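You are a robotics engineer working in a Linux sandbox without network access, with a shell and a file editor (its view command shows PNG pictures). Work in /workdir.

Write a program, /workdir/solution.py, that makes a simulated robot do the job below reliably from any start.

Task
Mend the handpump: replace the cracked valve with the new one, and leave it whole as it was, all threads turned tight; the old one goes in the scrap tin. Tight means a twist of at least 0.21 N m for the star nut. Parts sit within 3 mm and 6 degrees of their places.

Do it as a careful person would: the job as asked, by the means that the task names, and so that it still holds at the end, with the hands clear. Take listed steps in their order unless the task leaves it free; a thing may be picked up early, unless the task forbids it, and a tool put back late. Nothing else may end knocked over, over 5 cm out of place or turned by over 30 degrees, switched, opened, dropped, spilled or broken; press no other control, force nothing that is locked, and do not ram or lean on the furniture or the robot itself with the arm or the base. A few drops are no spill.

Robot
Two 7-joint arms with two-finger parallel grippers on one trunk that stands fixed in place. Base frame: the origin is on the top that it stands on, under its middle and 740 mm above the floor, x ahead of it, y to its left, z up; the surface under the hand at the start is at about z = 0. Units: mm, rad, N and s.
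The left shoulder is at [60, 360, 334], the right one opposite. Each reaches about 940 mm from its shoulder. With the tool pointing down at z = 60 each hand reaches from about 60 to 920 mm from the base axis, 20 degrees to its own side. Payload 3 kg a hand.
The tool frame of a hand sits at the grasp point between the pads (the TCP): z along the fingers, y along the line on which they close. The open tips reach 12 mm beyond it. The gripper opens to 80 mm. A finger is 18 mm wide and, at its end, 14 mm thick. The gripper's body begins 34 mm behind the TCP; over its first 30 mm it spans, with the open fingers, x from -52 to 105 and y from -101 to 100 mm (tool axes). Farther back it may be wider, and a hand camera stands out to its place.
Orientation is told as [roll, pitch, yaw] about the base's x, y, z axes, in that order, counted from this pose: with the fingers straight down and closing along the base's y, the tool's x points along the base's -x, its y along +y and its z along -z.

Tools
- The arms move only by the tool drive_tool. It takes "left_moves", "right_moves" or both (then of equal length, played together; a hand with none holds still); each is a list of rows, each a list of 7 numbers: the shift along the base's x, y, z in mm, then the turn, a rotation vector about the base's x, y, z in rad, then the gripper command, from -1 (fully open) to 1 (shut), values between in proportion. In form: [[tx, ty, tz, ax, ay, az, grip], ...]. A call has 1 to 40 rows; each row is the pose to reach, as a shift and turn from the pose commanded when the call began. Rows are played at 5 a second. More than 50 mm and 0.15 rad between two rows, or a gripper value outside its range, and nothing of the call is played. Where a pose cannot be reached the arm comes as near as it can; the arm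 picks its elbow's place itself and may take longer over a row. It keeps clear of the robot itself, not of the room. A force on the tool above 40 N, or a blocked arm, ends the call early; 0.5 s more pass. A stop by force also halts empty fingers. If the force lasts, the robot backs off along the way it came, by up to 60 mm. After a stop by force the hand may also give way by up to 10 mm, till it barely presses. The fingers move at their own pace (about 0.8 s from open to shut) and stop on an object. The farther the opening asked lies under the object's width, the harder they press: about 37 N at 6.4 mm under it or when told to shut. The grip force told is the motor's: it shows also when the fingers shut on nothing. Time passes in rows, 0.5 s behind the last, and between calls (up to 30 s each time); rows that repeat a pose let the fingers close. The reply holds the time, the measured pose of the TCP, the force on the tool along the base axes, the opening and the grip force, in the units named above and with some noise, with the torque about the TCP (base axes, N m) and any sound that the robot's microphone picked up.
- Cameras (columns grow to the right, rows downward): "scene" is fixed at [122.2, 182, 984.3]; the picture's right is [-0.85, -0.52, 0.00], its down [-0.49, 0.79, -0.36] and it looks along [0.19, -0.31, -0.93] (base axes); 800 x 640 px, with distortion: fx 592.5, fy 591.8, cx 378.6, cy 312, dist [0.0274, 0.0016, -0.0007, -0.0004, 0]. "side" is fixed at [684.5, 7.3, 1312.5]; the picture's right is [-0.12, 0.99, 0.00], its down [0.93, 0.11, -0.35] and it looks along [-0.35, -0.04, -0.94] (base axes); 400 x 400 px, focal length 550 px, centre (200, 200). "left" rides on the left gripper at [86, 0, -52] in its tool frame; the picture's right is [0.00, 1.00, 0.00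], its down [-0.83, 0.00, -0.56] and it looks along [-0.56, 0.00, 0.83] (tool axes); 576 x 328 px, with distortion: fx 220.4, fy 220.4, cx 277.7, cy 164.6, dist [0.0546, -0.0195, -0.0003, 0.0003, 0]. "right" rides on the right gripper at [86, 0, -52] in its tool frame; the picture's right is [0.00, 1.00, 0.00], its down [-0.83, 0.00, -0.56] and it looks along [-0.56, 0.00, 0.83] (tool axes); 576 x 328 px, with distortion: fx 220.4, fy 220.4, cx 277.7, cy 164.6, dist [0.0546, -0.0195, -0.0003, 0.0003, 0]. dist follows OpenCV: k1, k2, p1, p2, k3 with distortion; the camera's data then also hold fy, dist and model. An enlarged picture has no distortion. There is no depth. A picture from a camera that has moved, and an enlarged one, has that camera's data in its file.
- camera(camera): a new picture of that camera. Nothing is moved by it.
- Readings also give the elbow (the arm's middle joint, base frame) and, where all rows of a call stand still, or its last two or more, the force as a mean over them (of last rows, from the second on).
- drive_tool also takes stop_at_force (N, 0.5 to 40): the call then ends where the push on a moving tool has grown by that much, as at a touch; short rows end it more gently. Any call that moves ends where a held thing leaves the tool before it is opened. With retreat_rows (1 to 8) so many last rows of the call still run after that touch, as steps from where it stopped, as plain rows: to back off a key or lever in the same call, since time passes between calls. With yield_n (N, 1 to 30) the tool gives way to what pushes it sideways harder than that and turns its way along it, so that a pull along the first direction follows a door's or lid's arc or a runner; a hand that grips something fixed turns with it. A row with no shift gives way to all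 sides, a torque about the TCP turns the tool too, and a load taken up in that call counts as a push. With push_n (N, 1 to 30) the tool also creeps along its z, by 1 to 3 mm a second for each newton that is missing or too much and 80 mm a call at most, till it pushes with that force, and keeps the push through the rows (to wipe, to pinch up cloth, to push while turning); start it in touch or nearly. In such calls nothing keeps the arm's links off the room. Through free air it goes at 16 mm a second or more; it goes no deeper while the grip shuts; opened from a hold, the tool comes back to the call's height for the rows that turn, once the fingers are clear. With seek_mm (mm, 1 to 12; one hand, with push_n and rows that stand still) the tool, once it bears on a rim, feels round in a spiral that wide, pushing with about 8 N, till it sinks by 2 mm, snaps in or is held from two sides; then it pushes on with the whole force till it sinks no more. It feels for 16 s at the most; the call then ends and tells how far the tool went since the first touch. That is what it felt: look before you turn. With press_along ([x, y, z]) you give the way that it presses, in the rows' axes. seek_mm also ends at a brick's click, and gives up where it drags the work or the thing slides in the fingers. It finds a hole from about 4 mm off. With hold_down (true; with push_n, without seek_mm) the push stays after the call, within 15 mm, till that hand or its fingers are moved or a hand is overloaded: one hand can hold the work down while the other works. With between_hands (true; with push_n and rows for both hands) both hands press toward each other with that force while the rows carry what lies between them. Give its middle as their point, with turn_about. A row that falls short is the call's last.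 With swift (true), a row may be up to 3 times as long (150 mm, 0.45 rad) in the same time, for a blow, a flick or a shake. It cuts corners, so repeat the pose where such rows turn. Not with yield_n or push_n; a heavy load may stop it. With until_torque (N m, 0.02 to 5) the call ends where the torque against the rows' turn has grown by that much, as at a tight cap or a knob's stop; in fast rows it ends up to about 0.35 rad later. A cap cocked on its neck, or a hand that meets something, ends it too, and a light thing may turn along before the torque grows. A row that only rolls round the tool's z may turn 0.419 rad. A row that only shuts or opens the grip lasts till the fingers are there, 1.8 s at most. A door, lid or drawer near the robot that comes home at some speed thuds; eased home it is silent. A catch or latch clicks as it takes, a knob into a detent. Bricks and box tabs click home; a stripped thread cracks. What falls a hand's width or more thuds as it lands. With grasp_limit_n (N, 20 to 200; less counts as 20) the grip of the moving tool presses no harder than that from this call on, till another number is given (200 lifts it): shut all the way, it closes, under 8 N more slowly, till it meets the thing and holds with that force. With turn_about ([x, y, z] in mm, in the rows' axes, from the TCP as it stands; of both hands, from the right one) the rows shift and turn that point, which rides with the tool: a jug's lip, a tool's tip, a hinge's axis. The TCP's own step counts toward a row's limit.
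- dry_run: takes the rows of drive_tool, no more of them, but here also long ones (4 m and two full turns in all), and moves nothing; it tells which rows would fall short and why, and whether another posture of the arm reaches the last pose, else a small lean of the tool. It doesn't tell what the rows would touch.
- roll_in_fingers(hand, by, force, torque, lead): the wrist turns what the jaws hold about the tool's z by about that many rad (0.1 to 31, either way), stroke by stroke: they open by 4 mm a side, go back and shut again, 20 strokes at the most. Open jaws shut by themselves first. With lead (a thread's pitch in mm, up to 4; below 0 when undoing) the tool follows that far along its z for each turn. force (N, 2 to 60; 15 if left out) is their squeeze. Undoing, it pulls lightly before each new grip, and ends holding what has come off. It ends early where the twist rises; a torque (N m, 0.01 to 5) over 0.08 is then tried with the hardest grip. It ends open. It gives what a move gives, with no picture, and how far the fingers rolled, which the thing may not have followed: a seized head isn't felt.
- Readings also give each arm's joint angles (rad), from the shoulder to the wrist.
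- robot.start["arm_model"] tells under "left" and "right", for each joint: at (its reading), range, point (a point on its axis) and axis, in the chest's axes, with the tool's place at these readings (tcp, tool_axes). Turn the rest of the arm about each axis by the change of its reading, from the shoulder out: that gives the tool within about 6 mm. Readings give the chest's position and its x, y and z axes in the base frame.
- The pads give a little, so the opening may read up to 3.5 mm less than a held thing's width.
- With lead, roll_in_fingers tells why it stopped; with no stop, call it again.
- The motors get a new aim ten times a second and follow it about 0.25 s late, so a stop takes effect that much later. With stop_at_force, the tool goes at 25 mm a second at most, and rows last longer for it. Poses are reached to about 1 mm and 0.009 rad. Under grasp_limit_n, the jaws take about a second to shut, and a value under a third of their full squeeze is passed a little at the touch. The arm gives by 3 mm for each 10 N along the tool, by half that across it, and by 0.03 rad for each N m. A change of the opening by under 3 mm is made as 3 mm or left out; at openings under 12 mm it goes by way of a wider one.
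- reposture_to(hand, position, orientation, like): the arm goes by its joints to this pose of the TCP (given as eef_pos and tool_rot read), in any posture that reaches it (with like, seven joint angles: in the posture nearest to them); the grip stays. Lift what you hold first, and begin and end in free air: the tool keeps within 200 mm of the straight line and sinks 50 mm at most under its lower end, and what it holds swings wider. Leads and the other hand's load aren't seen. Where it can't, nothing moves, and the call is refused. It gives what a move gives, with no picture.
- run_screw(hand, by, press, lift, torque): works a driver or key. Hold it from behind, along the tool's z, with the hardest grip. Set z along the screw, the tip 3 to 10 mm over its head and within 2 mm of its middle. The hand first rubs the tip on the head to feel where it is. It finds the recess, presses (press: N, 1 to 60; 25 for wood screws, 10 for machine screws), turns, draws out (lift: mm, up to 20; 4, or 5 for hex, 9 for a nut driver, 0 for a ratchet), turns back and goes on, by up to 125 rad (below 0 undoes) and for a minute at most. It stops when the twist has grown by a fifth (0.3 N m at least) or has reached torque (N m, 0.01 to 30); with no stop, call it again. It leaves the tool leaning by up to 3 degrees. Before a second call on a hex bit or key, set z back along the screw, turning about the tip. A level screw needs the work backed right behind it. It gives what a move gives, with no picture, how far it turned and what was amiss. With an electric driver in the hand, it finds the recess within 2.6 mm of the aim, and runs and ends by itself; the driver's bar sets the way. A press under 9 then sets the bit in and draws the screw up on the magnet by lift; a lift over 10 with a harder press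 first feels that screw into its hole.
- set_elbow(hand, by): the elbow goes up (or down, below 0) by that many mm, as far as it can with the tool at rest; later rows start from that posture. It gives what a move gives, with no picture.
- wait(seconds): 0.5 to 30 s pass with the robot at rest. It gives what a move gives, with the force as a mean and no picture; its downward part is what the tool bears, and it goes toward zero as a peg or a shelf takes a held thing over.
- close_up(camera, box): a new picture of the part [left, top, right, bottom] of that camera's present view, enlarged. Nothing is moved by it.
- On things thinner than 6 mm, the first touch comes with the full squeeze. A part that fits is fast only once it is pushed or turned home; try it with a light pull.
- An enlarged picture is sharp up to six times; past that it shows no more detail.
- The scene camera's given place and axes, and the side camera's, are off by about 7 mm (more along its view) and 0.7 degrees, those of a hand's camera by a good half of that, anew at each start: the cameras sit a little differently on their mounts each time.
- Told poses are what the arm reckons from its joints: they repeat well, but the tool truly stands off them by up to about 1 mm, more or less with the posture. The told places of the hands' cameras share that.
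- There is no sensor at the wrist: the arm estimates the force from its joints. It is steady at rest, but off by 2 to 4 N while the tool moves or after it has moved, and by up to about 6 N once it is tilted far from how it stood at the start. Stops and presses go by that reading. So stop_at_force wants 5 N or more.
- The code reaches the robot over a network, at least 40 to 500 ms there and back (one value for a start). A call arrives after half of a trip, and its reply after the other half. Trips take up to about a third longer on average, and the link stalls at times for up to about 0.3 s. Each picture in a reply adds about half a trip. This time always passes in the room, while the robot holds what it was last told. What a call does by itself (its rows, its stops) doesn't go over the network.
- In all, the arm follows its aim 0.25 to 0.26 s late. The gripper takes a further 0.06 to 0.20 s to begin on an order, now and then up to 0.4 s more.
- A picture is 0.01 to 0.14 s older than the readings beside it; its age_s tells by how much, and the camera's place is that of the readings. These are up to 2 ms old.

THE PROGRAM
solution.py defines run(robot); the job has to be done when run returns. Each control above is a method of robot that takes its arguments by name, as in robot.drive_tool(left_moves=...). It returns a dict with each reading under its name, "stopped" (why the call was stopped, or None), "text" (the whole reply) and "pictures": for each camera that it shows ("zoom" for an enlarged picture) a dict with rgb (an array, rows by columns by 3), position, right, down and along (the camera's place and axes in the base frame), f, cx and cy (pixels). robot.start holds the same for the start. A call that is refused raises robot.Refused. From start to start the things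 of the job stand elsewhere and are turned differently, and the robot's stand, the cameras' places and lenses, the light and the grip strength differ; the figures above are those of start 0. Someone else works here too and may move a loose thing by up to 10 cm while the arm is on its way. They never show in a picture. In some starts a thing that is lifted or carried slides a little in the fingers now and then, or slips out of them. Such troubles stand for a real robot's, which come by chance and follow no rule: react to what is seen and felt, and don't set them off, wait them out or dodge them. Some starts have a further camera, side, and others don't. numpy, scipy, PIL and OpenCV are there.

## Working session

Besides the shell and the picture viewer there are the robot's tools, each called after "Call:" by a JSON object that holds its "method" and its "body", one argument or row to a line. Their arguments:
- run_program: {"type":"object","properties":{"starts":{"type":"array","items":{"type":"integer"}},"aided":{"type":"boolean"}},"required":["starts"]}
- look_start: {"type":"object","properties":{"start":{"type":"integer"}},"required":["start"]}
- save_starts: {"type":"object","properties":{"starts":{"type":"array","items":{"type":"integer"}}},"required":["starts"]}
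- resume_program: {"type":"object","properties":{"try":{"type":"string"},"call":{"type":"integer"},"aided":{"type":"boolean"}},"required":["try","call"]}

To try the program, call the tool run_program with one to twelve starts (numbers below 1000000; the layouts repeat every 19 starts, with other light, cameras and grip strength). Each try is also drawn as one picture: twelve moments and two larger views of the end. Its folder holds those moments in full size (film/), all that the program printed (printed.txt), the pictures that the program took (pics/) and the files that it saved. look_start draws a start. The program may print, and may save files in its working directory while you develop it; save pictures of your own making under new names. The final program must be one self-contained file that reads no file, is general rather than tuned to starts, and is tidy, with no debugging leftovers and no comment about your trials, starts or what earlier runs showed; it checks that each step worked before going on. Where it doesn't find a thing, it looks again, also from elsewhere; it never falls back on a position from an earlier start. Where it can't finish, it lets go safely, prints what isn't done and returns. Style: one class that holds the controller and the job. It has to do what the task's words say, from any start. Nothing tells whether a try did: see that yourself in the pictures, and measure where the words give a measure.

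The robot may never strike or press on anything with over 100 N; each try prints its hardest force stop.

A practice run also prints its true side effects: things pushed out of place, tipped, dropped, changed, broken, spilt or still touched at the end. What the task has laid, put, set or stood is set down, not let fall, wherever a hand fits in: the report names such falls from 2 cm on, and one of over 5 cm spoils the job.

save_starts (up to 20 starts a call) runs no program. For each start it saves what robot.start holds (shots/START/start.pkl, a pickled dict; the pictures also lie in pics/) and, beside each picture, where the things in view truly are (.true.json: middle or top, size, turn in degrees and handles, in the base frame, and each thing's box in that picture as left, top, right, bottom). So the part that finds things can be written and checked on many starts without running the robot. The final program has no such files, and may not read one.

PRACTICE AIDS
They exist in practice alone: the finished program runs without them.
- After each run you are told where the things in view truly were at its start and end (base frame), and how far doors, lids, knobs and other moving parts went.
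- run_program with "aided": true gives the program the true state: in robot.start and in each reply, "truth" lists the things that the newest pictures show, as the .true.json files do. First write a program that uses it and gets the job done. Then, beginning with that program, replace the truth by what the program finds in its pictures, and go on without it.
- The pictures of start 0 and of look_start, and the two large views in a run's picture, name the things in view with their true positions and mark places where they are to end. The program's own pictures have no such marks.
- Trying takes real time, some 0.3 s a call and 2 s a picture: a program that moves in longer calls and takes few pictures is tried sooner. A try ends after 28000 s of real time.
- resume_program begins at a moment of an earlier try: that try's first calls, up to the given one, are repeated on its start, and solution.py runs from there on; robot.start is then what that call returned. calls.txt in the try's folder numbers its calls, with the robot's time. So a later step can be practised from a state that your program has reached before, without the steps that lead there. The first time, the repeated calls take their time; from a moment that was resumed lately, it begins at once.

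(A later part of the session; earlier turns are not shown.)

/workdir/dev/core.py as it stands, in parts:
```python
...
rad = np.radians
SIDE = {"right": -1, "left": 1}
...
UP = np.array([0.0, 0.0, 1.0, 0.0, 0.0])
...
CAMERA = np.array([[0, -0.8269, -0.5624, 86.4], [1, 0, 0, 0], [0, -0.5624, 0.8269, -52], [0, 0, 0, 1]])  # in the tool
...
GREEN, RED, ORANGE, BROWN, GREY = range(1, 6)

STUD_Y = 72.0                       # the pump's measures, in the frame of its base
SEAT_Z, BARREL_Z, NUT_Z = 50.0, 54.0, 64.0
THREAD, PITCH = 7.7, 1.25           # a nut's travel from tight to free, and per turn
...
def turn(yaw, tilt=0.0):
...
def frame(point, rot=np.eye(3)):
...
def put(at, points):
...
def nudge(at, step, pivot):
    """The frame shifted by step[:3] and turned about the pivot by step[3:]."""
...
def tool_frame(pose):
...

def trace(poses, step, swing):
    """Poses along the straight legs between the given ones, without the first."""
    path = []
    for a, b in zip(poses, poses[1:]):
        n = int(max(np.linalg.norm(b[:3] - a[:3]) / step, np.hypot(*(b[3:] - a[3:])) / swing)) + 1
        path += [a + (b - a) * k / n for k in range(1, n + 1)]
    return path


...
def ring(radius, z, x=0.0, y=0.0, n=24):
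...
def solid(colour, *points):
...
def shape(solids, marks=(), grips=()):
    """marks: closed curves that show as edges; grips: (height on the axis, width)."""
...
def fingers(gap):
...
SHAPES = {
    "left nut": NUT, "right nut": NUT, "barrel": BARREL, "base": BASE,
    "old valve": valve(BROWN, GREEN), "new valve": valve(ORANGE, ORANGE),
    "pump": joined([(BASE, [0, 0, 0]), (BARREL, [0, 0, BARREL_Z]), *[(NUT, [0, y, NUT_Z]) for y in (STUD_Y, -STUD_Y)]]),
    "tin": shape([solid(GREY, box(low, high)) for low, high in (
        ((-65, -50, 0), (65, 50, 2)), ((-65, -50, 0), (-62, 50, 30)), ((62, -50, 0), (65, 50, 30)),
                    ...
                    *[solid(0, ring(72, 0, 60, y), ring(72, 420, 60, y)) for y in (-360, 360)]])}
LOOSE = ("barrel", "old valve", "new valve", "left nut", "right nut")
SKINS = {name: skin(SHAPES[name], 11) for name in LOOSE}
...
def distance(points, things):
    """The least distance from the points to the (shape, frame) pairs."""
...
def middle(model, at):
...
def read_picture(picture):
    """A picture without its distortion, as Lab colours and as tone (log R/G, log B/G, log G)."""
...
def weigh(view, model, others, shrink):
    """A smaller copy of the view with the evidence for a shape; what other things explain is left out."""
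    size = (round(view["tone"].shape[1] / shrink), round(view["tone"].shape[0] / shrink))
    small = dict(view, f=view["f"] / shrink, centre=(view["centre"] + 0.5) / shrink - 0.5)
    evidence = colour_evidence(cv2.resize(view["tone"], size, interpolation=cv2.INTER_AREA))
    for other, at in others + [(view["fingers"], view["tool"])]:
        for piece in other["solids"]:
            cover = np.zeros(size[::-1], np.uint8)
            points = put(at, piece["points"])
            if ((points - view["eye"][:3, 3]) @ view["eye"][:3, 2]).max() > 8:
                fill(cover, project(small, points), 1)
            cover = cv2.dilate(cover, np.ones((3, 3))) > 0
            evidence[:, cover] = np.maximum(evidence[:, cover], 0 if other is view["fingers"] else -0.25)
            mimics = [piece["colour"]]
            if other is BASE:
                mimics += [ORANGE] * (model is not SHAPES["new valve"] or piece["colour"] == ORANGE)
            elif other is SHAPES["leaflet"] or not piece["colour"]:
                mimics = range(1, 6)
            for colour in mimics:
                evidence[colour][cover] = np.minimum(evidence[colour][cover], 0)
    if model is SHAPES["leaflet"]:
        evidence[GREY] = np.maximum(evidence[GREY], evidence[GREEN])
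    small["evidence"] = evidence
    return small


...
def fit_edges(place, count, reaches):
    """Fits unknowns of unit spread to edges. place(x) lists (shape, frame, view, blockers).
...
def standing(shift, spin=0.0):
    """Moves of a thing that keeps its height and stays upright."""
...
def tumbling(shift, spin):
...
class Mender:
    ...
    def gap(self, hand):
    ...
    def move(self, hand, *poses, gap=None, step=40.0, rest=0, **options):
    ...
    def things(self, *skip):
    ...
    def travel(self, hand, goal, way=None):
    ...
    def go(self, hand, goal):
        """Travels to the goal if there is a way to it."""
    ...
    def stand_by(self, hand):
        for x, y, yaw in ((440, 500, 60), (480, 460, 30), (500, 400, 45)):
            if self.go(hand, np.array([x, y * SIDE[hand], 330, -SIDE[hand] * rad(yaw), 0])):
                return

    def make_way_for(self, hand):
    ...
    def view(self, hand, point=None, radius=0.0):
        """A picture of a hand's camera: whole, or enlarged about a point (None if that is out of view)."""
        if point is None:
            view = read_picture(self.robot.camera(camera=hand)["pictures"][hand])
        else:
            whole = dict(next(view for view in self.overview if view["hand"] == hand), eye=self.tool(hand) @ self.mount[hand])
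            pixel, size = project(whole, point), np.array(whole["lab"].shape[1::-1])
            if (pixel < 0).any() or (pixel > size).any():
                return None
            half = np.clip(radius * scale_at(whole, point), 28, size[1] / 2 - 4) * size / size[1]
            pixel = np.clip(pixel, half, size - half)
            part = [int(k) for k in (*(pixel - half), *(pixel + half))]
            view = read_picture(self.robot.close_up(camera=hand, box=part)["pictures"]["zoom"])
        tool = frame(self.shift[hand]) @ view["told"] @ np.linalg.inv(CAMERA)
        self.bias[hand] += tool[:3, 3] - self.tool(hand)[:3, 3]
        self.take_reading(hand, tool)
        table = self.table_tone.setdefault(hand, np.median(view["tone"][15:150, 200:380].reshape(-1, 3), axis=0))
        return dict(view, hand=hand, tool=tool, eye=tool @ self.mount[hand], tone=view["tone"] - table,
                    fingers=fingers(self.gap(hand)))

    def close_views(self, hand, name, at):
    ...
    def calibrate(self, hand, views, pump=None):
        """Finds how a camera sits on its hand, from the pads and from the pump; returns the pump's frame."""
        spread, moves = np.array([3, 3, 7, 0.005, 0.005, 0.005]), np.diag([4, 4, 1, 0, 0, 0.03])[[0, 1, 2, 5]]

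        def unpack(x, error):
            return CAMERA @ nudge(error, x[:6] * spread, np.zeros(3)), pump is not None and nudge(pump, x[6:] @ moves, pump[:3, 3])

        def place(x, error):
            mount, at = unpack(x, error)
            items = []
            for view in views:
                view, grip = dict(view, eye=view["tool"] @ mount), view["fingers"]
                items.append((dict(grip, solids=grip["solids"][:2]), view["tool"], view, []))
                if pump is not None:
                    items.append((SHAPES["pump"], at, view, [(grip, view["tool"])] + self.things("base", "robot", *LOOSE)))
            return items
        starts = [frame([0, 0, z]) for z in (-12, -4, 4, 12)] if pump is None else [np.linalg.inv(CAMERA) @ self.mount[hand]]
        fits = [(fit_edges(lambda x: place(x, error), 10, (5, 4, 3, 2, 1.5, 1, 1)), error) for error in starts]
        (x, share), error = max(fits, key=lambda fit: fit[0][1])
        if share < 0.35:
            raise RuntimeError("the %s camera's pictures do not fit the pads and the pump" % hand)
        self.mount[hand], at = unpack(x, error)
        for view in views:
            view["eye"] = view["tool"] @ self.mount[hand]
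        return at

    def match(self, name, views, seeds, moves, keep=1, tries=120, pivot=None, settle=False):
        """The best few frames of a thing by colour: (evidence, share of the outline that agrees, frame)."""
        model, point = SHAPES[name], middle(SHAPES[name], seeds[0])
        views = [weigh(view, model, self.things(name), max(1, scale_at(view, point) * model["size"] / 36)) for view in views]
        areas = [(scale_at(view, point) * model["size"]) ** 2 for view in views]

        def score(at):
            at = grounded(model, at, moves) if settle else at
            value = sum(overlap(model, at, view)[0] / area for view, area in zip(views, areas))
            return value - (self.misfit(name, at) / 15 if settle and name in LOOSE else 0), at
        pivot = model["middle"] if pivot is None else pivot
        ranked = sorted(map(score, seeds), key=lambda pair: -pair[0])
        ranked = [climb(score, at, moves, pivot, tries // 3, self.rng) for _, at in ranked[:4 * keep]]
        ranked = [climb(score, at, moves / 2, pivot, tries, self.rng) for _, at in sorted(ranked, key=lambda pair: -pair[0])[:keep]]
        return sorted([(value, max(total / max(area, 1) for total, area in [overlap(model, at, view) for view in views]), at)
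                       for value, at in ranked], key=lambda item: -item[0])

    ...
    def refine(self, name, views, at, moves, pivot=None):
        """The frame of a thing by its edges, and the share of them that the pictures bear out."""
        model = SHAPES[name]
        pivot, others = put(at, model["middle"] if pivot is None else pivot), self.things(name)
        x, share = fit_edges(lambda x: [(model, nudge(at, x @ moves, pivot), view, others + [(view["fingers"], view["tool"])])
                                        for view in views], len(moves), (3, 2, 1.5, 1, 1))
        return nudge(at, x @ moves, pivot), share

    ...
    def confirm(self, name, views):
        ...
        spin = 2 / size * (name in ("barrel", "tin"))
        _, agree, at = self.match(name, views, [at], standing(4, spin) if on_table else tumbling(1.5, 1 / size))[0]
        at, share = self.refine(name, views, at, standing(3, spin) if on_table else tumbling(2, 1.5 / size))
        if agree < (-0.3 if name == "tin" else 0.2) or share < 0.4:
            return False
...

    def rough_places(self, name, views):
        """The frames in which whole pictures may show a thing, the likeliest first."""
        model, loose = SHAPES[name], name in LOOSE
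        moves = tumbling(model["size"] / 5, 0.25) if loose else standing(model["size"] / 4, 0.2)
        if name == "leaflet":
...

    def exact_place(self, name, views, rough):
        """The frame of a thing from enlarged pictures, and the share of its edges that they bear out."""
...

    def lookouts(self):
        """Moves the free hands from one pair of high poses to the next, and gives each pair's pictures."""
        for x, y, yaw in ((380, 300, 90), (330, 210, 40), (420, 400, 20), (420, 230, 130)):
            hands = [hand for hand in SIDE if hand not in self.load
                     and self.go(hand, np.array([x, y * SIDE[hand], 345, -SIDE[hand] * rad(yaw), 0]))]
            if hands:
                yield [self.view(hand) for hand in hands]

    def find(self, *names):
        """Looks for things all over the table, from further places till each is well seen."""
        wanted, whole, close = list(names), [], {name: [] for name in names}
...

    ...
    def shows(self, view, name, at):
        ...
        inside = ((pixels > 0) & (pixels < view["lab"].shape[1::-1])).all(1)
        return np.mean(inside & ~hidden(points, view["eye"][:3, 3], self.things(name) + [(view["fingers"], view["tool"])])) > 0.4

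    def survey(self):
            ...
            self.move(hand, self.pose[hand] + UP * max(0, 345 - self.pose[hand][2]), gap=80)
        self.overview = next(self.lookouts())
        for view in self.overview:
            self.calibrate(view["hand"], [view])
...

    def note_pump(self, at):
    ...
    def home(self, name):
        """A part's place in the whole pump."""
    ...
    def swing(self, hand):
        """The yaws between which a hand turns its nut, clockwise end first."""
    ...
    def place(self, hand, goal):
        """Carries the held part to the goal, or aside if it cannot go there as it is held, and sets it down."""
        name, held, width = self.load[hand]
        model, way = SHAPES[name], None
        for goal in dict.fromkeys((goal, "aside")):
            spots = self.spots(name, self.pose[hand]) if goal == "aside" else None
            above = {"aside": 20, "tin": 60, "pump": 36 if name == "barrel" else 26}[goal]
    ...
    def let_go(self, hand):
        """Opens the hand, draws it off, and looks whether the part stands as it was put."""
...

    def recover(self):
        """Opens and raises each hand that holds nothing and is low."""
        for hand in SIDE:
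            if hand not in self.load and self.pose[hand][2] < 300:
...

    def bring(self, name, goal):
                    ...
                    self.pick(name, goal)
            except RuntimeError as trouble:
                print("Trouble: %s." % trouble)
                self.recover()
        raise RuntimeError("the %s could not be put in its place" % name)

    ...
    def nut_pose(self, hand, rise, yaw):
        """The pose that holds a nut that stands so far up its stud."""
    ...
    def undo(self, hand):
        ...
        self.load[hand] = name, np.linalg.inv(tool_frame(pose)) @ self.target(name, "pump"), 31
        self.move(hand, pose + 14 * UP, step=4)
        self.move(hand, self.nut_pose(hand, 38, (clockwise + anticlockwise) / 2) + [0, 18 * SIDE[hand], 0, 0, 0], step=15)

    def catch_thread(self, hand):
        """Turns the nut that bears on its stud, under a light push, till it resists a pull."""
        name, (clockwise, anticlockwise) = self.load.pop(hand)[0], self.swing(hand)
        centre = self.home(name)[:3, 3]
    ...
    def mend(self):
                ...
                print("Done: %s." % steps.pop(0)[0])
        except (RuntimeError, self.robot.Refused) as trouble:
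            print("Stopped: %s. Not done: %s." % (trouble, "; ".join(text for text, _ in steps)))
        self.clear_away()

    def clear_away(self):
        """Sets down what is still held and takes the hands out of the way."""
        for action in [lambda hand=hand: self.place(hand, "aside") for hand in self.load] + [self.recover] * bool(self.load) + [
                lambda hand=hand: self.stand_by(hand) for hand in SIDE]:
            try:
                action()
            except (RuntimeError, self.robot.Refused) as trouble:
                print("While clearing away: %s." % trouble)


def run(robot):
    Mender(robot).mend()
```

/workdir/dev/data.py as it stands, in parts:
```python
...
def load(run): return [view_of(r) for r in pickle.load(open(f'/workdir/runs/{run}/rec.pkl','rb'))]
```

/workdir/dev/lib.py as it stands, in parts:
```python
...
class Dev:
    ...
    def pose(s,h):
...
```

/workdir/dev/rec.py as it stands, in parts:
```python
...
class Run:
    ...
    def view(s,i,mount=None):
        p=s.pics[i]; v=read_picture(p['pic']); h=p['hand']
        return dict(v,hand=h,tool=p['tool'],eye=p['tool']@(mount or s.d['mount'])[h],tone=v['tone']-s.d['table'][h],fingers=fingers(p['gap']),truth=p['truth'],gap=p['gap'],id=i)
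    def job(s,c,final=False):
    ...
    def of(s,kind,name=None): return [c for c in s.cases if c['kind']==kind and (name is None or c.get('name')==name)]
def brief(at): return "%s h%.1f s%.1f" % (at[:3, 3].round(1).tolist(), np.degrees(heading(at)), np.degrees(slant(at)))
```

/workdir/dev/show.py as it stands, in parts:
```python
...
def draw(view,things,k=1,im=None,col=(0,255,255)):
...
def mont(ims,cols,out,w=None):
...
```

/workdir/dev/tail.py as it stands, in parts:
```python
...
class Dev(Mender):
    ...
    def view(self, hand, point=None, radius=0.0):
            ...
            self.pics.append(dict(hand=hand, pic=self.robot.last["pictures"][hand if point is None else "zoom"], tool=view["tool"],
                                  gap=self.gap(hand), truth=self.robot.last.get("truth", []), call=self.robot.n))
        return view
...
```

View /tmp/a.png

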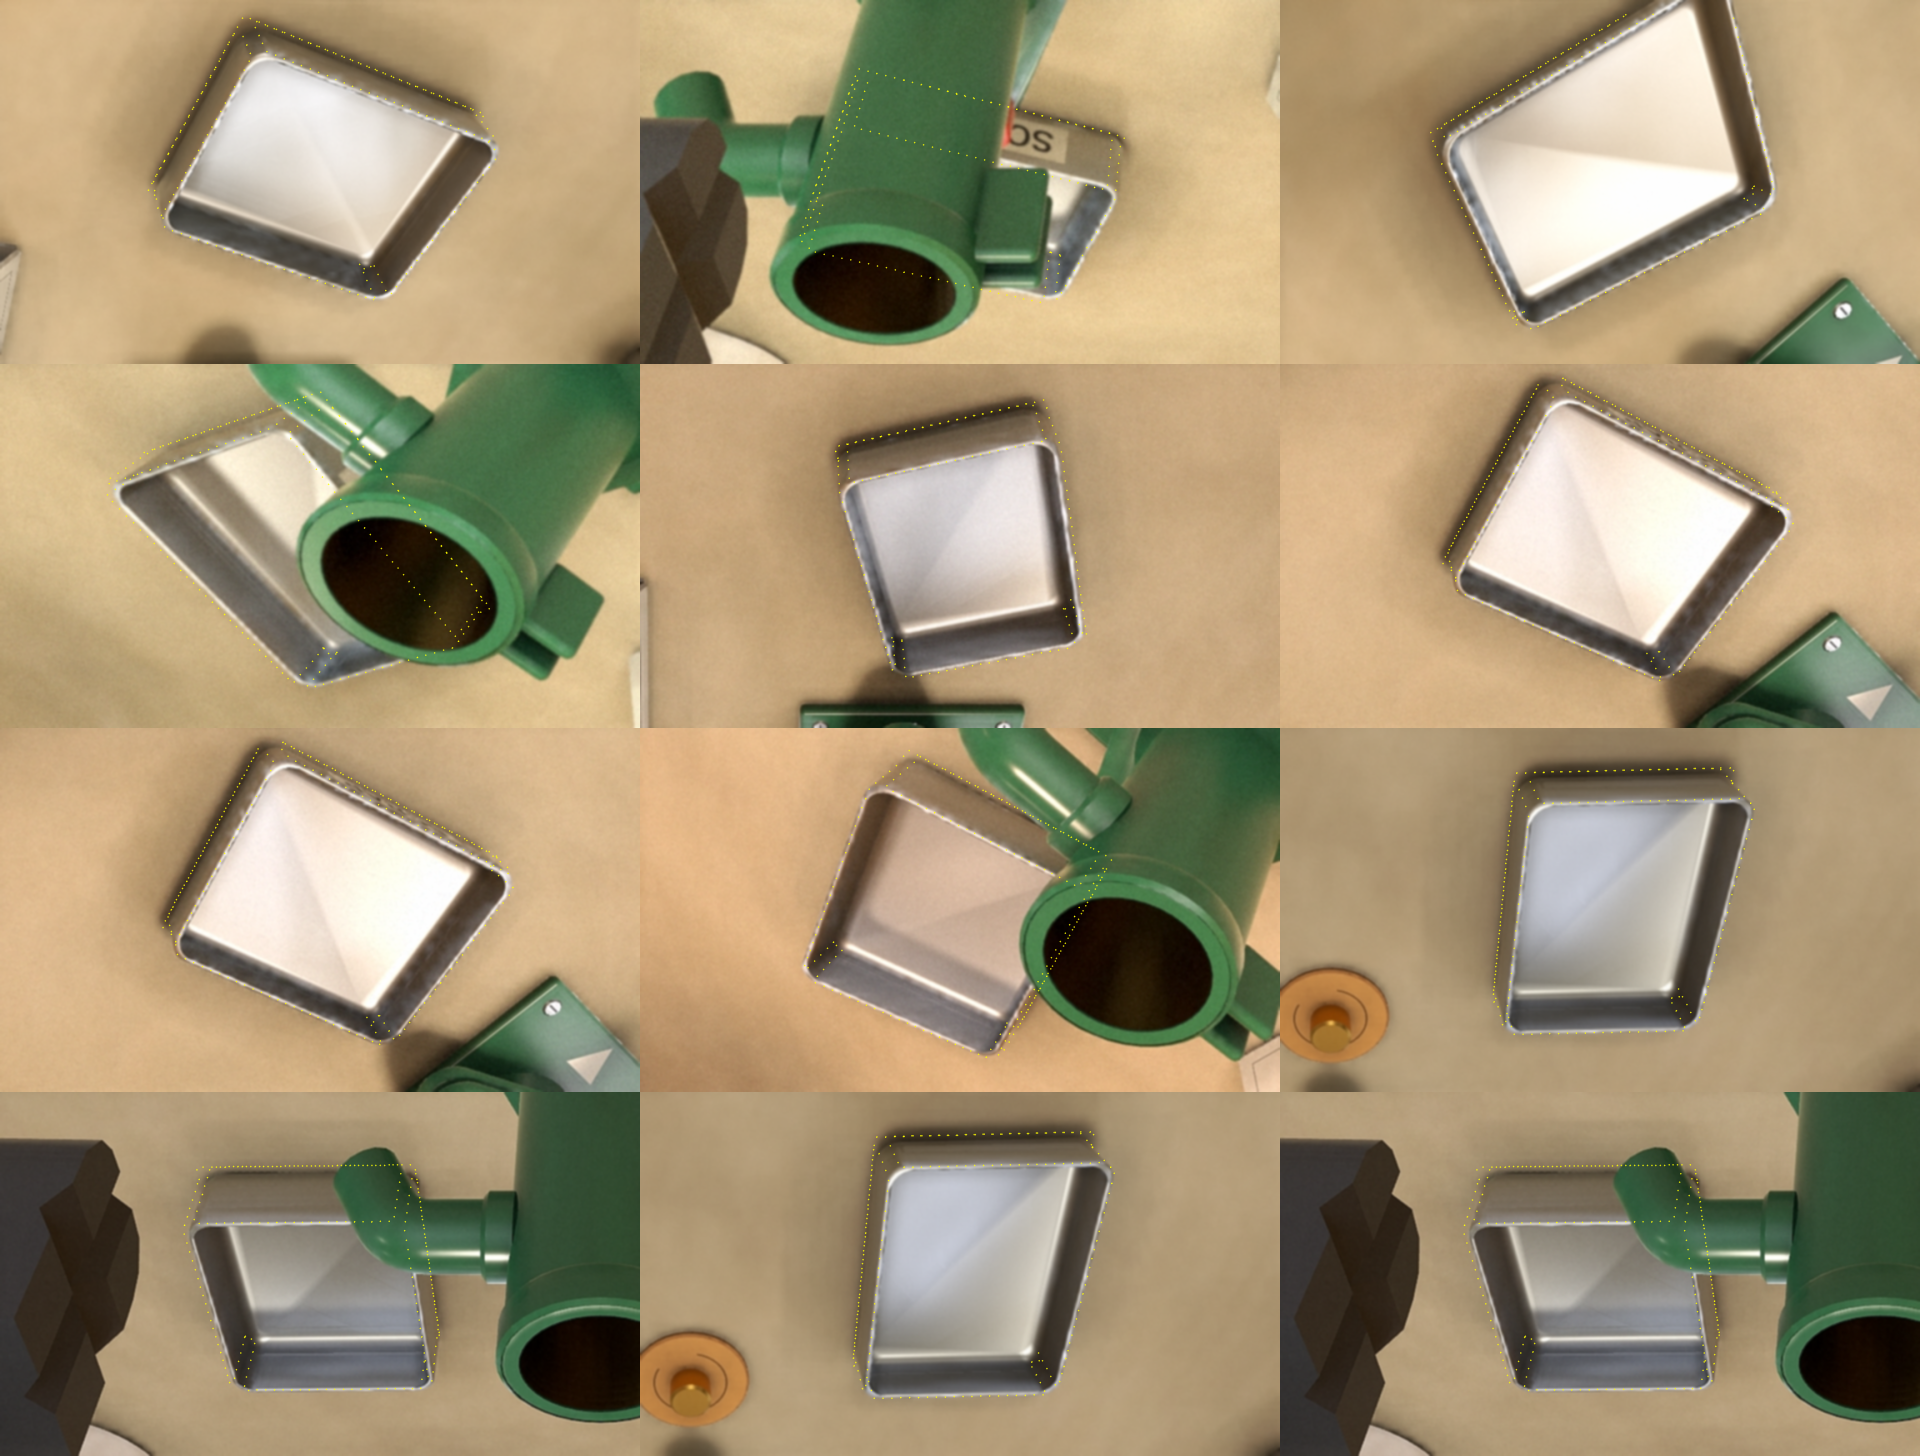

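```bash
cd /workdir/dev && python - <<'E'
s=open('core.py').read()
def rep(a,b,n=1):
    global s
    assert s.count(a)>=1,a
    s=s.replace(a,b)
rep('''LOOSE = ("barrel",''','''LOOKS = dict(SHAPES, tin=shape([solid(GREY, [[0, 0, 0]], *[ring(8, 30, x, y) for x in (-56.5, 56.5) for y in (-41.5, 41.5)])]))
LOOSE = ("barrel",''')
rep('''    "tin": shape([solid(GREY, box''','''    "tin": shape([solid(0, box''')
rep('''        model, point = SHAPES[name], middle(SHAPES[name], seeds[0])''','''        model, point = LOOKS[name], middle(SHAPES[name], seeds[0])''')
rep('''        model = SHAPES[name]
        pivot, others = put(at''','''        model = LOOKS[name]
        pivot, others = put(at''')
rep('''        model, loose = SHAPES[name], name in LOOSE
        moves = tumbling''','''        model, loose = LOOKS[name], name in LOOSE
        moves = tumbling''')
rep('''        starts = [frame([0, 0, z]) for z in (-12, -4, 4, 12)] if pump is None else [np.linalg.inv(CAMERA) @ self.mount[hand]]
''','''        starts = [np.linalg.inv(CAMERA) @ self.mount[hand]]
        if pump is None:
            starts = [frame([x, 0, z]) for x in (-4, 0, 4) for z in (-12, -6, 0, 6, 12)]
''')
open('core.py','w').write(s)
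E
cat > t5.py <<'E'
from rec import *
import glob,time
ims=[];res=[]
for f in sorted(glob.glob('../shots/*/start.pkl'))[::2]:
    st=pickle.load(open(f,'rb'))
    for h in SIDE:
        v=read_picture(st['pictures'][h]); v.update(tool=v['told']@np.linalg.inv(CAMERA),fingers=fingers(st[h+'_finger_gap']))
        grip=dict(v['fingers'],solids=v['fingers']['solids'][:2]); spread=np.array([3, 3, 7, 0.005, 0.005, 0.005]); out=[]
        t=time.time()
        for x0 in (-4,0,4):
          for y0 in (0,):
            for z0 in (-12,-6,0,6,12):
                e=frame([x0,y0,z0])
                x,sh=fit_edges(lambda x:[(grip,v['tool'],dict(v,eye=v['tool']@CAMERA@nudge(e,x*spread,np.zeros(3))),[])],6,(5,4,3,2,1.5,1,1))
                out.append((sh,nudge(e,x*spread,np.zeros(3))))
        out.sort(key=lambda o:-o[0]); b=out[0]; same=[o for o in out if np.abs(o[1][:3,3]-b[1][:3,3]).max()<1.5]; oth=[o for o in out if np.abs(o[1][:3,3]-b[1][:3,3]).max()>=1.5]
        v['eye']=v['tool']@CAMERA@b[1]
        res.append((b[0],len(same),oth[0][0] if oth else 0,b[1][:3,3].round(1),v,grip,f))
res.sort(key=lambda r:r[0]-r[2])
print(time.time()-t)
for r in res[:12]: print(round(r[0],2),r[1],round(r[2],2),r[3],r[6])
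print(np.percentile([r[0] for r in res],[0,10,50,90]),np.std([r[3] for r in res],0),np.mean([r[3] for r in res],0))
mont([draw(r[4],[(r[5],r[4]['tool'])],k=3)[3*170:3*328,3*130:3*426] for r in res[:9]],3,'/tmp/a.png',600)
E
python t5.py
```

```text
0.15793943405151367
0.69 2 0.67 [-0.2  0.5  4.8] ../shots/1056/start.pkl
0.68 3 0.63 [ 1.5 -0.8 -5.6] ../shots/1048/start.pkl
0.72 3 0.66 [-0.2 -1.3 -5.8] ../shots/0/start.pkl
0.71 2 0.65 [-1.1  4.6 -2.1] ../shots/12/start.pkl
0.73 3 0.66 [ 0.6 -0.3 -0.1] ../shots/2/start.pkl
0.73 3 0.65 [3.3 4.5 1. ] ../shots/9/start.pkl
0.71 1 0.63 [-1.3  3.9  0.1] ../shots/36/start.pkl
0.71 2 0.63 [ 2.   4.8 -3.1] ../shots/0/start.pkl
0.67 2 0.58 [-0.6  3.5  8.6] ../shots/1058/start.pkl
0.72 2 0.63 [2.5 5.  0.3] ../shots/2/start.pkl
0.68 2 0.59 [ 0.4  0.6 10.6] ../shots/1042/start.pkl
0.74 4 0.65 [-1.6  2.8  6.3] ../shots/23/start.pkl
[0.66941716 0.69542311 0.71510528 0.74222822] [2.05368503 2.59904416 4.53758257] [0.32666667 0.02833333 0.66333333]
```

```bash
cd /workdir/dev && sed -i 's/for x0 in (-4,0,4)/for x0 in (-3,3)/; s/for y0 in (0,)/for y0 in (-5,0,5)/; s/\[::2\]/[:]/' t5.py && python t5.py
```

```text
0.34856605529785156
0.69 3 0.67 [-0.1  0.5  4.8] ../shots/1056/start.pkl
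0.69 4 0.65 [-1.1  0.5  4.1] ../shots/1043/start.pkl
0.73 5 0.68 [-0.1 -1.3 -5.7] ../shots/0/start.pkl
0.68 4 0.63 [ 1.6 -0.8 -5.6] ../shots/1048/start.pkl
0.72 5 0.66 [-1.   4.6 -2.1] ../shots/12/start.pkl
0.7 6 0.63 [-3.8  2.   0.5] ../shots/1045/start.pkl
0.73 4 0.67 [ 0.6 -0.1 -0.2] ../shots/2/start.pkl
0.72 4 0.66 [ 0.4  5.  -4.5] ../shots/1057/start.pkl
0.73 7 0.66 [-3.  -1.1 -4.4] ../shots/28/start.pkl
0.74 2 0.67 [-2.2  5.5 -2. ] ../shots/19/start.pkl
0.69 4 0.62 [2.6 4.4 1. ] ../shots/1051/start.pkl
0.71 6 0.63 [-3.6  0.8  3.1] ../shots/4/start.pkl
[0.67342465 0.69511842 0.71755069 0.74669559] [2.12801065 2.57494446 4.47917297] [ 0.35169492 -0.2         0.85423729]
```

View /tmp/a.png

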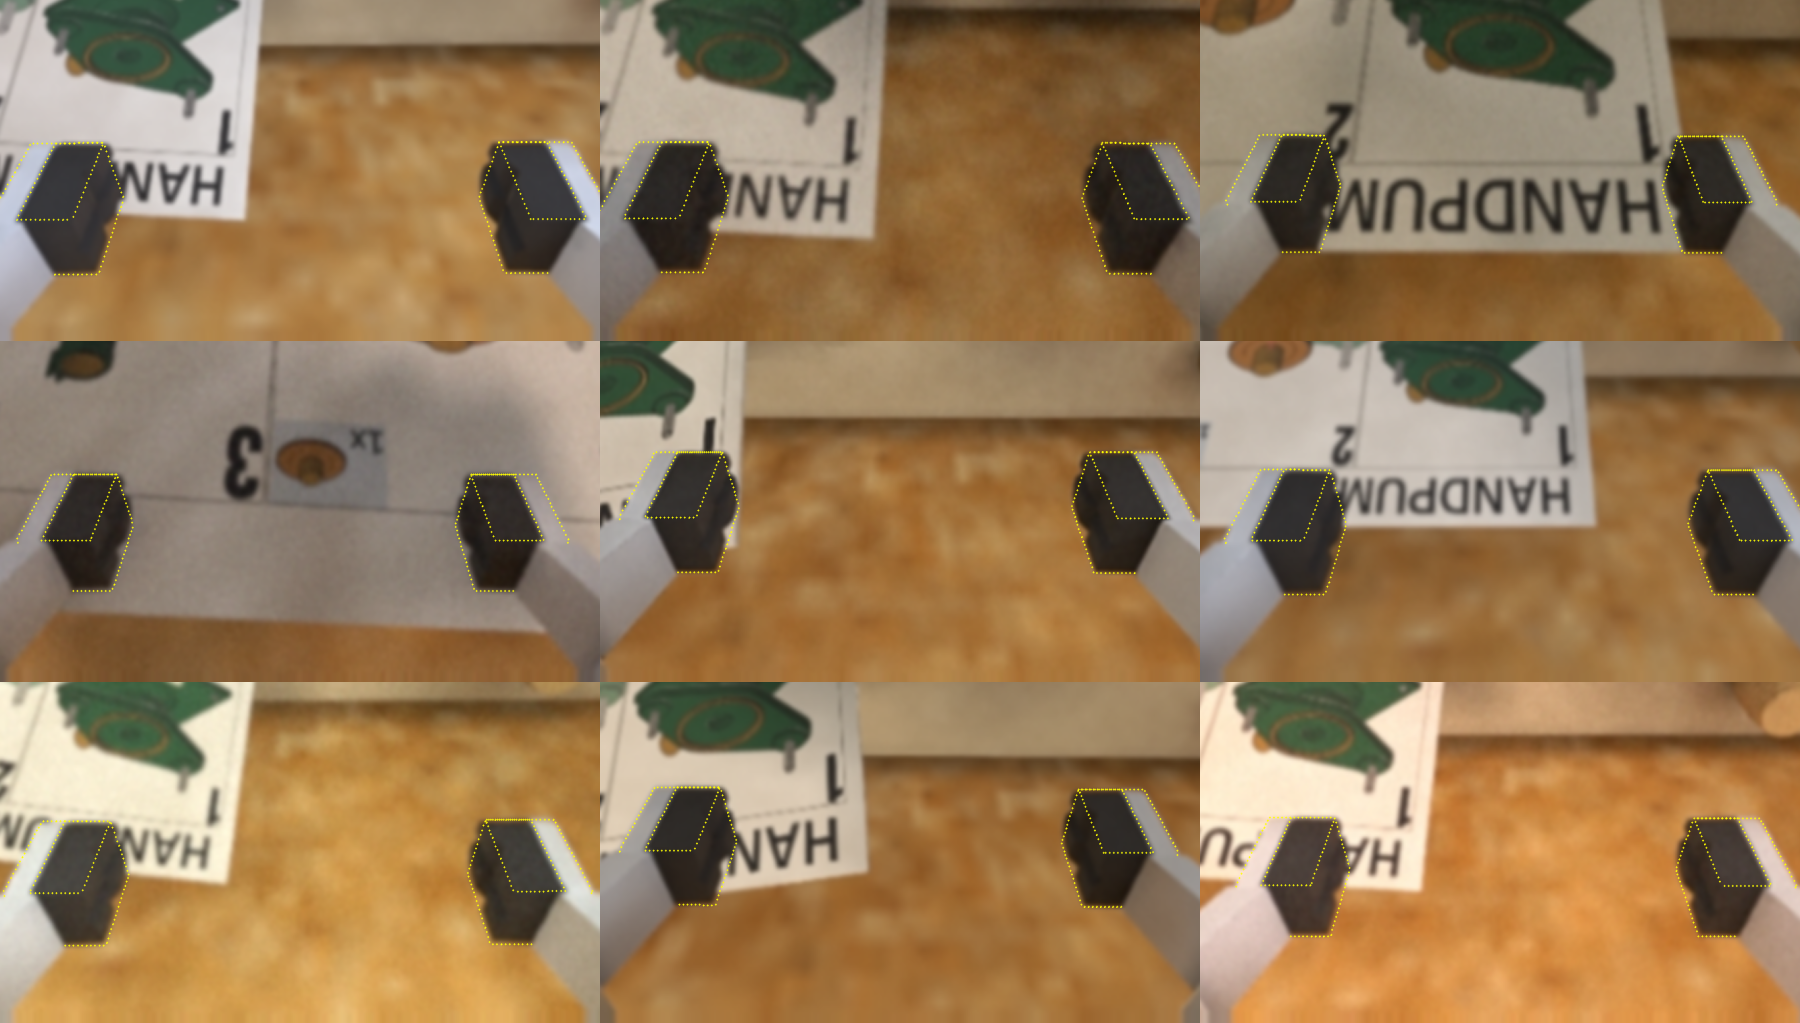

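```bash
cd /workdir/dev && python - <<'E'
s=open('core.py').read()
def rep(a,b,n=1):
    global s
    assert s.count(a)>=1,a
    s=s.replace(a,b)
rep('''[frame([x, 0, z]) for x in (-4, 0, 4) for z in (-12, -6, 0, 6, 12)]''','''[frame(guess) for guess in itertools.product((-3, 3), (-5, 0, 5), (-12, -6, 0, 6, 12))]''')
rep('''                    fingers=fingers(self.gap(hand)))
''','''                    fingers=fingers(self.gap(hand)), load=self.load.get(hand))

    def blockers(self, name, view):
        """The (shape, frame) pairs that may hide a thing in a view; the fingers come last."""
        load = [(SHAPES[load[0]], view["tool"] @ load[1]) for load in [view["load"]] if load and load[0] != name]
        return self.things(name) + load + [(view["fingers"], view["tool"])]
''')
rep('''    for other, at in others + [(view["fingers"], view["tool"])]:''','''    for other, at in others:''')
rep('''weigh(view, model, self.things(name), ''','''weigh(view, model, self.blockers(name, view), ''')
rep('''        pivot, others = put(at, model["middle"] if pivot is None else pivot), self.things(name)
        x, share = fit_edges(lambda x: [(model, nudge(at, x @ moves, pivot), view, others + [(view["fingers"], view["tool"])])
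                                        for view in views], len(moves), (3, 2, 1.5, 1, 1))
''','''        pivot, views = put(at, model["middle"] if pivot is None else pivot), [(view, self.blockers(name, view)) for view in views]
        x, share = fit_edges(lambda x: [(model, nudge(at, x @ moves, pivot), *view) for view in views], len(moves), (3, 2, 1.5, 1, 1))
''')
rep('''self.things(name) + [(view["fingers"], view["tool"])])) > 0.4''','''self.blockers(name, view))) > 0.4''')
rep('''        _, agree, at = self.match(name, views, [at], standing(4, spin) if on_table else tumbling(1.5, 1 / size))[0]
        at, share = self.refine(name, views, at, standing(3, spin) if on_table else tumbling(2, 1.5 / size))
        if agree < (-0.3 if name == "tin" else 0.2) or share < 0.4:''','''        _, agree, matched = self.match(name, views, [at], standing(4, spin) if on_table else tumbling(1.5, 1 / size))[0]
        moves = standing(3, spin) if on_table else tumbling(2, 1.5 / size)
        at, share = max((self.refine(name, views, start, moves) for start in (at, matched)), key=lambda fit: fit[1])
        if agree < 0.2 and name != "tin" or share < 0.4:''')
a=s.index('    def lookouts('); b=s.index('    def find(')
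s=s[:a]+'''    def lookouts(self):
        """Gives the hands' pictures from where they are, then moves the free ones from one high pose to the next."""
        yield [self.view(hand) for hand in SIDE]
        for post in LOOKOUTS:
            hands = [hand for hand in SIDE if hand not in self.load
                     and np.abs(self.pose[hand] - high_pose(hand, *post)).max() > 3 and self.go(hand, high_pose(hand, *post))]
            if hands:
                yield [self.view(hand) for hand in hands]

'''+s[b:]
rep('''        for x, y, yaw in ((440, 500, 60), (480, 460, 30), (500, 400, 45)):
            if self.go(hand, np.array([x, y * SIDE[hand], 330, -SIDE[hand] * rad(yaw), 0])):
                return
''','''        return any(self.go(hand, high_pose(hand, *post)) for post in STANDBYS)
''')
rep('''def trace(poses''','''def high_pose(hand, ahead, aside, yaw):
    return np.array([ahead, aside * SIDE[hand], 345, -SIDE[hand] * rad(yaw), 0])


def trace(poses''')
rep('''
STUD_Y = 72.0 ''','''LOOKOUTS = (380, 300, 90), (330, 210, 40), (420, 400, 20), (420, 230, 130)
STANDBYS = (440, 500, 60), (480, 460, 30), (500, 400, 45)

STUD_Y = 72.0 ''')
rep('''        self.overview = next(self.lookouts())
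''','''            self.travel(hand, high_pose(hand, *LOOKOUTS[0]))
        self.overview = [self.view(hand) for hand in SIDE]
''')
rep('''        model, way = SHAPES[name], None
        for goal in dict''','''        model, way = SHAPES[name], None
        self.make_way_for(hand)
        for goal in dict''')
rep('''            except RuntimeError as trouble:
                print("Trouble: %s." % trouble)
                self.recover()
        raise''','''            except (RuntimeError, self.robot.Refused) as trouble:
                self.recover(trouble)
        raise''')
rep('''    def recover(self):
        """Opens and raises each hand that holds nothing and is low."""
''','''    def recover(self, trouble=None):
        """Opens and raises each hand that holds nothing and is low."""
        if trouble:
            print("Trouble: %s." % trouble)
''')
rep('''        self.move(hand, pose + 14 * UP, step=4)
        self.move(hand, self.nut_pose(hand, 38, (clockwise + anticlockwise) / 2) + [0, 18 * SIDE[hand], 0, 0, 0], step=15)
''','''        try:
            self.move(hand, pose + 14 * UP, step=4)
            self.move(hand, self.nut_pose(hand, 30, (clockwise + anticlockwise) / 2) + [0, 18 * SIDE[hand], 0, 0, 0], step=15)
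        except RuntimeError as trouble:
            self.recover(trouble)
''')
a=s.index('    def clear_away('); b=s.index('def run(robot)')
s=s[:a]+'''    def clear_away(self):
        """Sets down what is still held and takes the hands out of the way."""
        for action in (self.lay_aside, self.lay_down_here, lambda hand: self.recover(), self.stand_by):
            for hand in SIDE:
                try:
                    action(hand)
                except (RuntimeError, self.robot.Refused) as trouble:
                    print("While clearing away: %s." % trouble)

    def lay_aside(self, hand):
        if hand in self.load:
            self.place(hand, "aside")

    def lay_down_here(self, hand):
        if hand in self.load:
            self.move(hand, self.pose[hand] * (1 - UP), step=5, stop_at_force=10)
            self.let_go(hand)


'''+s[b:]
open('core.py','w').write(s)
s=open('rec.py').read()
rep("gap=p['gap'],id=i)","gap=p['gap'],id=i,load=p.get('load'))")
open('rec.py','w').write(s)
s=open('tail.py').read()
rep('''gap=self.gap(hand), truth''','''gap=self.gap(hand), load=view["load"], truth''')
open('tail.py','w').write(s)
E
python - <<'E'
from rec import *
for run in('015_start2','015_start8','015_start12'):
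    r=Run(run)
    for c in r.of('rough','tin'):
        m,views=r.job(c,True); print(run,[brief(a) for a in m.rough_places('tin',views)])
    for c in r.of('exact','tin'):
        m,views=r.job(c,True); at,sh=m.exact_place('tin',views,c['rough']); print(len(views),brief(at),round(sh,2))
E
```

```text
015_start2 ['[250.8, -150.2, 0.0] h-22.0 s0.0']
015_start2 ['[249.5, -150.0, 0.0] h-22.1 s0.0']
2 [250.3, -148.8, 0.0] h158.6 s0.0 0.64
4 [249.3, -148.6, 0.0] h158.3 s0.0 0.81
015_start8 ['[302.7, -88.7, 0.0] h-72.6 s0.0']
015_start8 ['[302.8, -85.4, 0.0] h105.7 s0.0']
1 [302.9, -85.1, 0.0] h-74.8 s0.0 0.95
3 [302.9, -85.0, 0.0] h105.2 s0.0 0.85
015_start12 ['[244.7, -157.4, 0.0] h90.0 s0.0']
2 [245.4, -155.5, 0.0] h-89.2 s0.0 0.72
```

```bash
cd /workdir/dev && cat > t6.py <<'E'
# planning with stand-in perception
import sys,time,json,pickle,numpy as np
from core import *
from fake import Fake
np.set_printoptions(suppress=True,linewidth=170)
class F(Fake):
    def drive_tool(s,**kw):
        out=super().drive_tool(**kw)
        for h in SIDE:
            if h+'_moves' in kw:
                g=40*(1-kw[h+'_moves'][-1][6]); s.st[h+'_finger_gap']=max(g,s.width) if g<s.width else g
                if kw.get('stop_at_force')==8:
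                    s.st[h+'_eef_pos'][2]+=12; return dict(s.st,stopped='touch')
        return dict(s.st,stopped=None)
class P(Mender):
    verbose=True
    def survey(s):
        tr={t['name']:t for t in s.robot.tr}
        for f in ('left','right','side'):
            try: tr.update({t['name']:t for t in json.load(open(f'/workdir/shots/{s.robot.k}/pics/000_{f}.true.json'))['things']})
            except FileNotFoundError: pass
        b=tr['pump barrel']['centre']; s.note_pump(frame([b[0]+20,b[1],0]))
        s.where['tin']=frame([*tr['pump scrap']['top'][:2],0],turn(rad(tr['pump scrap']['yaw'])))
        s.where['new valve']=frame([*tr['new valve']['centre'][:2],0])
        l=tr['leaflet']; s.where['leaflet']=frame([*l['centre'][:2],0],turn(rad(l['yaw']+90)))@frame([-96.5,0,0])
        for h in SIDE: s.pose[h]=high_pose(h,*LOOKOUTS[0]); s.aim[h]=tool_frame(s.pose[h]); s.robot.st[h+'_eef_pos']=s.pose[h][:3].tolist(); s.robot.st[h+'_tool_rot']=[0,0,s.pose[h][3]]
        s.now=dict(s.robot.st)
    def is_bare(s,p): return np.abs(p[:,1]).max()<540 and distance(p+[0,0,1],s.things())>10
    def view(s,*a): return None
    def close_views(s,*a): return []
    def confirm(s,*a): return True
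    def check_load(s,*a): pass
    def sight_nut(s,h): s.grip(h,60); s.travel(h,s.nut_pose(h,45,np.mean(s.swing(h))))
    def leave_nut(s,h): s.grip(h,46); s.move(h,s.nut_pose(h,40,np.mean(s.swing(h)))); s.where[h+' nut']=s.home(h+' nut')
    def undo(s,h): s.robot.width=30; s.fast=False; super().undo(h)
    def catch_thread(s,h): s.fast=True; super().catch_thread(h)
    def is_fast(s,h): return s.fast
    def twist(s,h): return float(s.gap(h)<35)
    def pick(s,name,goal): s.robot.width=SHAPES[name]['grips'][0][1]-1; super().pick(name,goal)
    def grasps(s,name,goal):
        t=time.time(); out=super().grasps(name,goal)
        if s.verbose or not out: print('  grasps',name,goal,len(out),'%.1fs'%(time.time()-t),[(h[0],*np.degrees(p[3:]).round().tolist(),hh) for h,p,hh,w in out[:4]])
        return out
    def route(s,hand,goal,then=()):
        t=time.time(); out=super().route(hand,goal,then)
        if (s.verbose and goal[2]<340) or out is None: print('    route',hand,goal[:3].round(),np.degrees(goal[3:]).round(),out and [p[:3].round().tolist() for p in out[:-1]],'%.1fs'%(time.time()-t))
        return out
if __name__=='__main__':
  for n in sys.argv[1:]:
    r=F(int(n)); r.k=n; r.width=0; t=time.time(); print('=====',n); P.verbose=len(sys.argv)<4
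    import builtins,core; core.print=lambda *a:None if a[0].startswith('Done') else builtins.print(*a)
    P(r).mend(); print('cpu %.0f robot %.0f'%(time.time()-t,r.st['time']))
E
python t6.py 5
```

```text
===== 5
    route right [329. -74. 126.] [113.  25.] [] 0.0s
    route right [329. -74. 121.] [113.  25.] [] 0.0s
    route right [192. 140.  37.] [180.  25.] [[329.0, -92.0, 240.0], [192.0, 140.0, 240.0]] 0.1s
    route left [329.  74. 126.] [-113.   25.] [] 0.0s
    route left [329.  74. 121.] [-113.   25.] [] 0.0s
    route left [391. 162.  37.] [-120.   25.] [[329.0, 92.0, 111.0], [391.0, 162.0, 111.0]] 0.0s
  grasps barrel aside 90 7.7s [('l', -180.0, 0.0, 122), ('l', 0.0, 0.0, 122), ('l', -180.0, 0.0, 106), ('r', 180.0, 0.0, 122)]
    route left [328.   0. 252.] [-180.    0.] [[391.0, 162.0, 252.0], [328.0, 0.0, 252.0]] 0.0s
    route left [470. 240. 148.] [0. 0.] [[328.0, 0.0, 220.0], [470.0, 240.0, 220.0]] 0.0s
  grasps old valve tin 90 0.6s [('l', -105.0, 0.0, 14.5), ('l', -90.0, 0.0, 14.5), ('l', -120.0, 0.0, 14.5), ('l', -75.0, 0.0, 14.5)]
    route left [328.   0. 180.] [-105.    0.] [] 0.0s
    route left [ 379. -169.   84.] [-90.   0.] [[328.0, 0.0, 130.0], [379.0, -169.0, 130.0]] 0.0s
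  grasps new valve pump 90 0.7s [('r', 135.0, 0.0, 14.5), ('r', 150.0, 0.0, 14.5), ('r', 165.0, 0.0, 14.5), ('r', 60.0, 0.0, 14.5)]
    route right [284. 216. 130.] [135.   0.] [] 0.0s
    route right [328.   0.  96.] [135.   0.] [[284.0, 216.0, 130.0], [328.0, 0.0, 130.0]] 0.1s
  grasps barrel pump 90 0.6s [('l', 0.0, 0.0, 122), ('l', 0.0, 0.0, 106), ('l', 15.0, 0.0, 122), ('r', 180.0, 0.0, 122)]
    route left [470. 240. 198.] [0. 0.] [] 0.0s
    route left [328.   0. 218.] [-180.    0.] [[470.0, 240.0, 218.0], [328.0, 0.0, 218.0]] 0.1sTraceback (most recent call last):
  File "/workdir/dev/t6.py", line 52, in <module>
    P(r).mend(); print('cpu %.0f robot %.0f'%(time.time()-t,r.st['time']))
    ~~~~~~~~~^^
  File "/workdir/dev/core.py", line 1231, in mend
    steps[0][1]()
    ~~~~~~~~~~~^^
  File "/workdir/dev/core.py", line 1220, in <lambda>
    yield "starting the %s nut" % hand, lambda hand=hand: self.bring(hand + " nut", "pump")
                                                          ~~~~~~~~~~^^^^^^^^^^^^^^^^^^^^^^^
  File "/workdir/dev/core.py", line 1073, in bring
    self.pick(name, goal)
    ~~~~~~~~~^^^^^^^^^^^^
  File "/workdir/dev/t6.py", line 39, in pick
    def pick(s,name,goal): s.robot.width=SHAPES[name]['grips'][0][1]-1; super().pick(name,goal)
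                                                                        ~~~~~~~~~~~~^^^^^^^^^^^
  File "/workdir/dev/core.py", line 934, in pick
    for hand, pose, height, width in self.grasps(name, plan):
                                     ~~~~~~~~~~~^^^^^^^^^^^^
  File "/workdir/dev/t6.py", line 41, in grasps
    t=time.time(); out=super().grasps(name,goal)
                       ~~~~~~~~~~~~~~^^^^^^^^^^^
  File "/workdir/dev/core.py", line 916, in grasps
    sequels[key] = min([np.inf] + [option[0] for option in self.placings(hand, name, held, width, goal, spots)])
                                                           ~~~~~~~~~~~~~^^^^^^^^^^^^^^^^^^^^^^^^^^^^^^^^^^^^^^
  File "/workdir/dev/core.py", line 888, in placings
    yaws = self.swing(hand)[1:] * (name.startswith(hand) and abs(tilt - NUT_TILT) < 0.2)
           ~~~~~~~~~~~~~~~~~~~~~^~~~~~~~~~~~~~~~~~~~~~~~~~~~~~~~~~~~~~~~~~~~~~~~~~~~~~~~
TypeError: can't multiply sequence by non-int of type 'numpy.bool'
```

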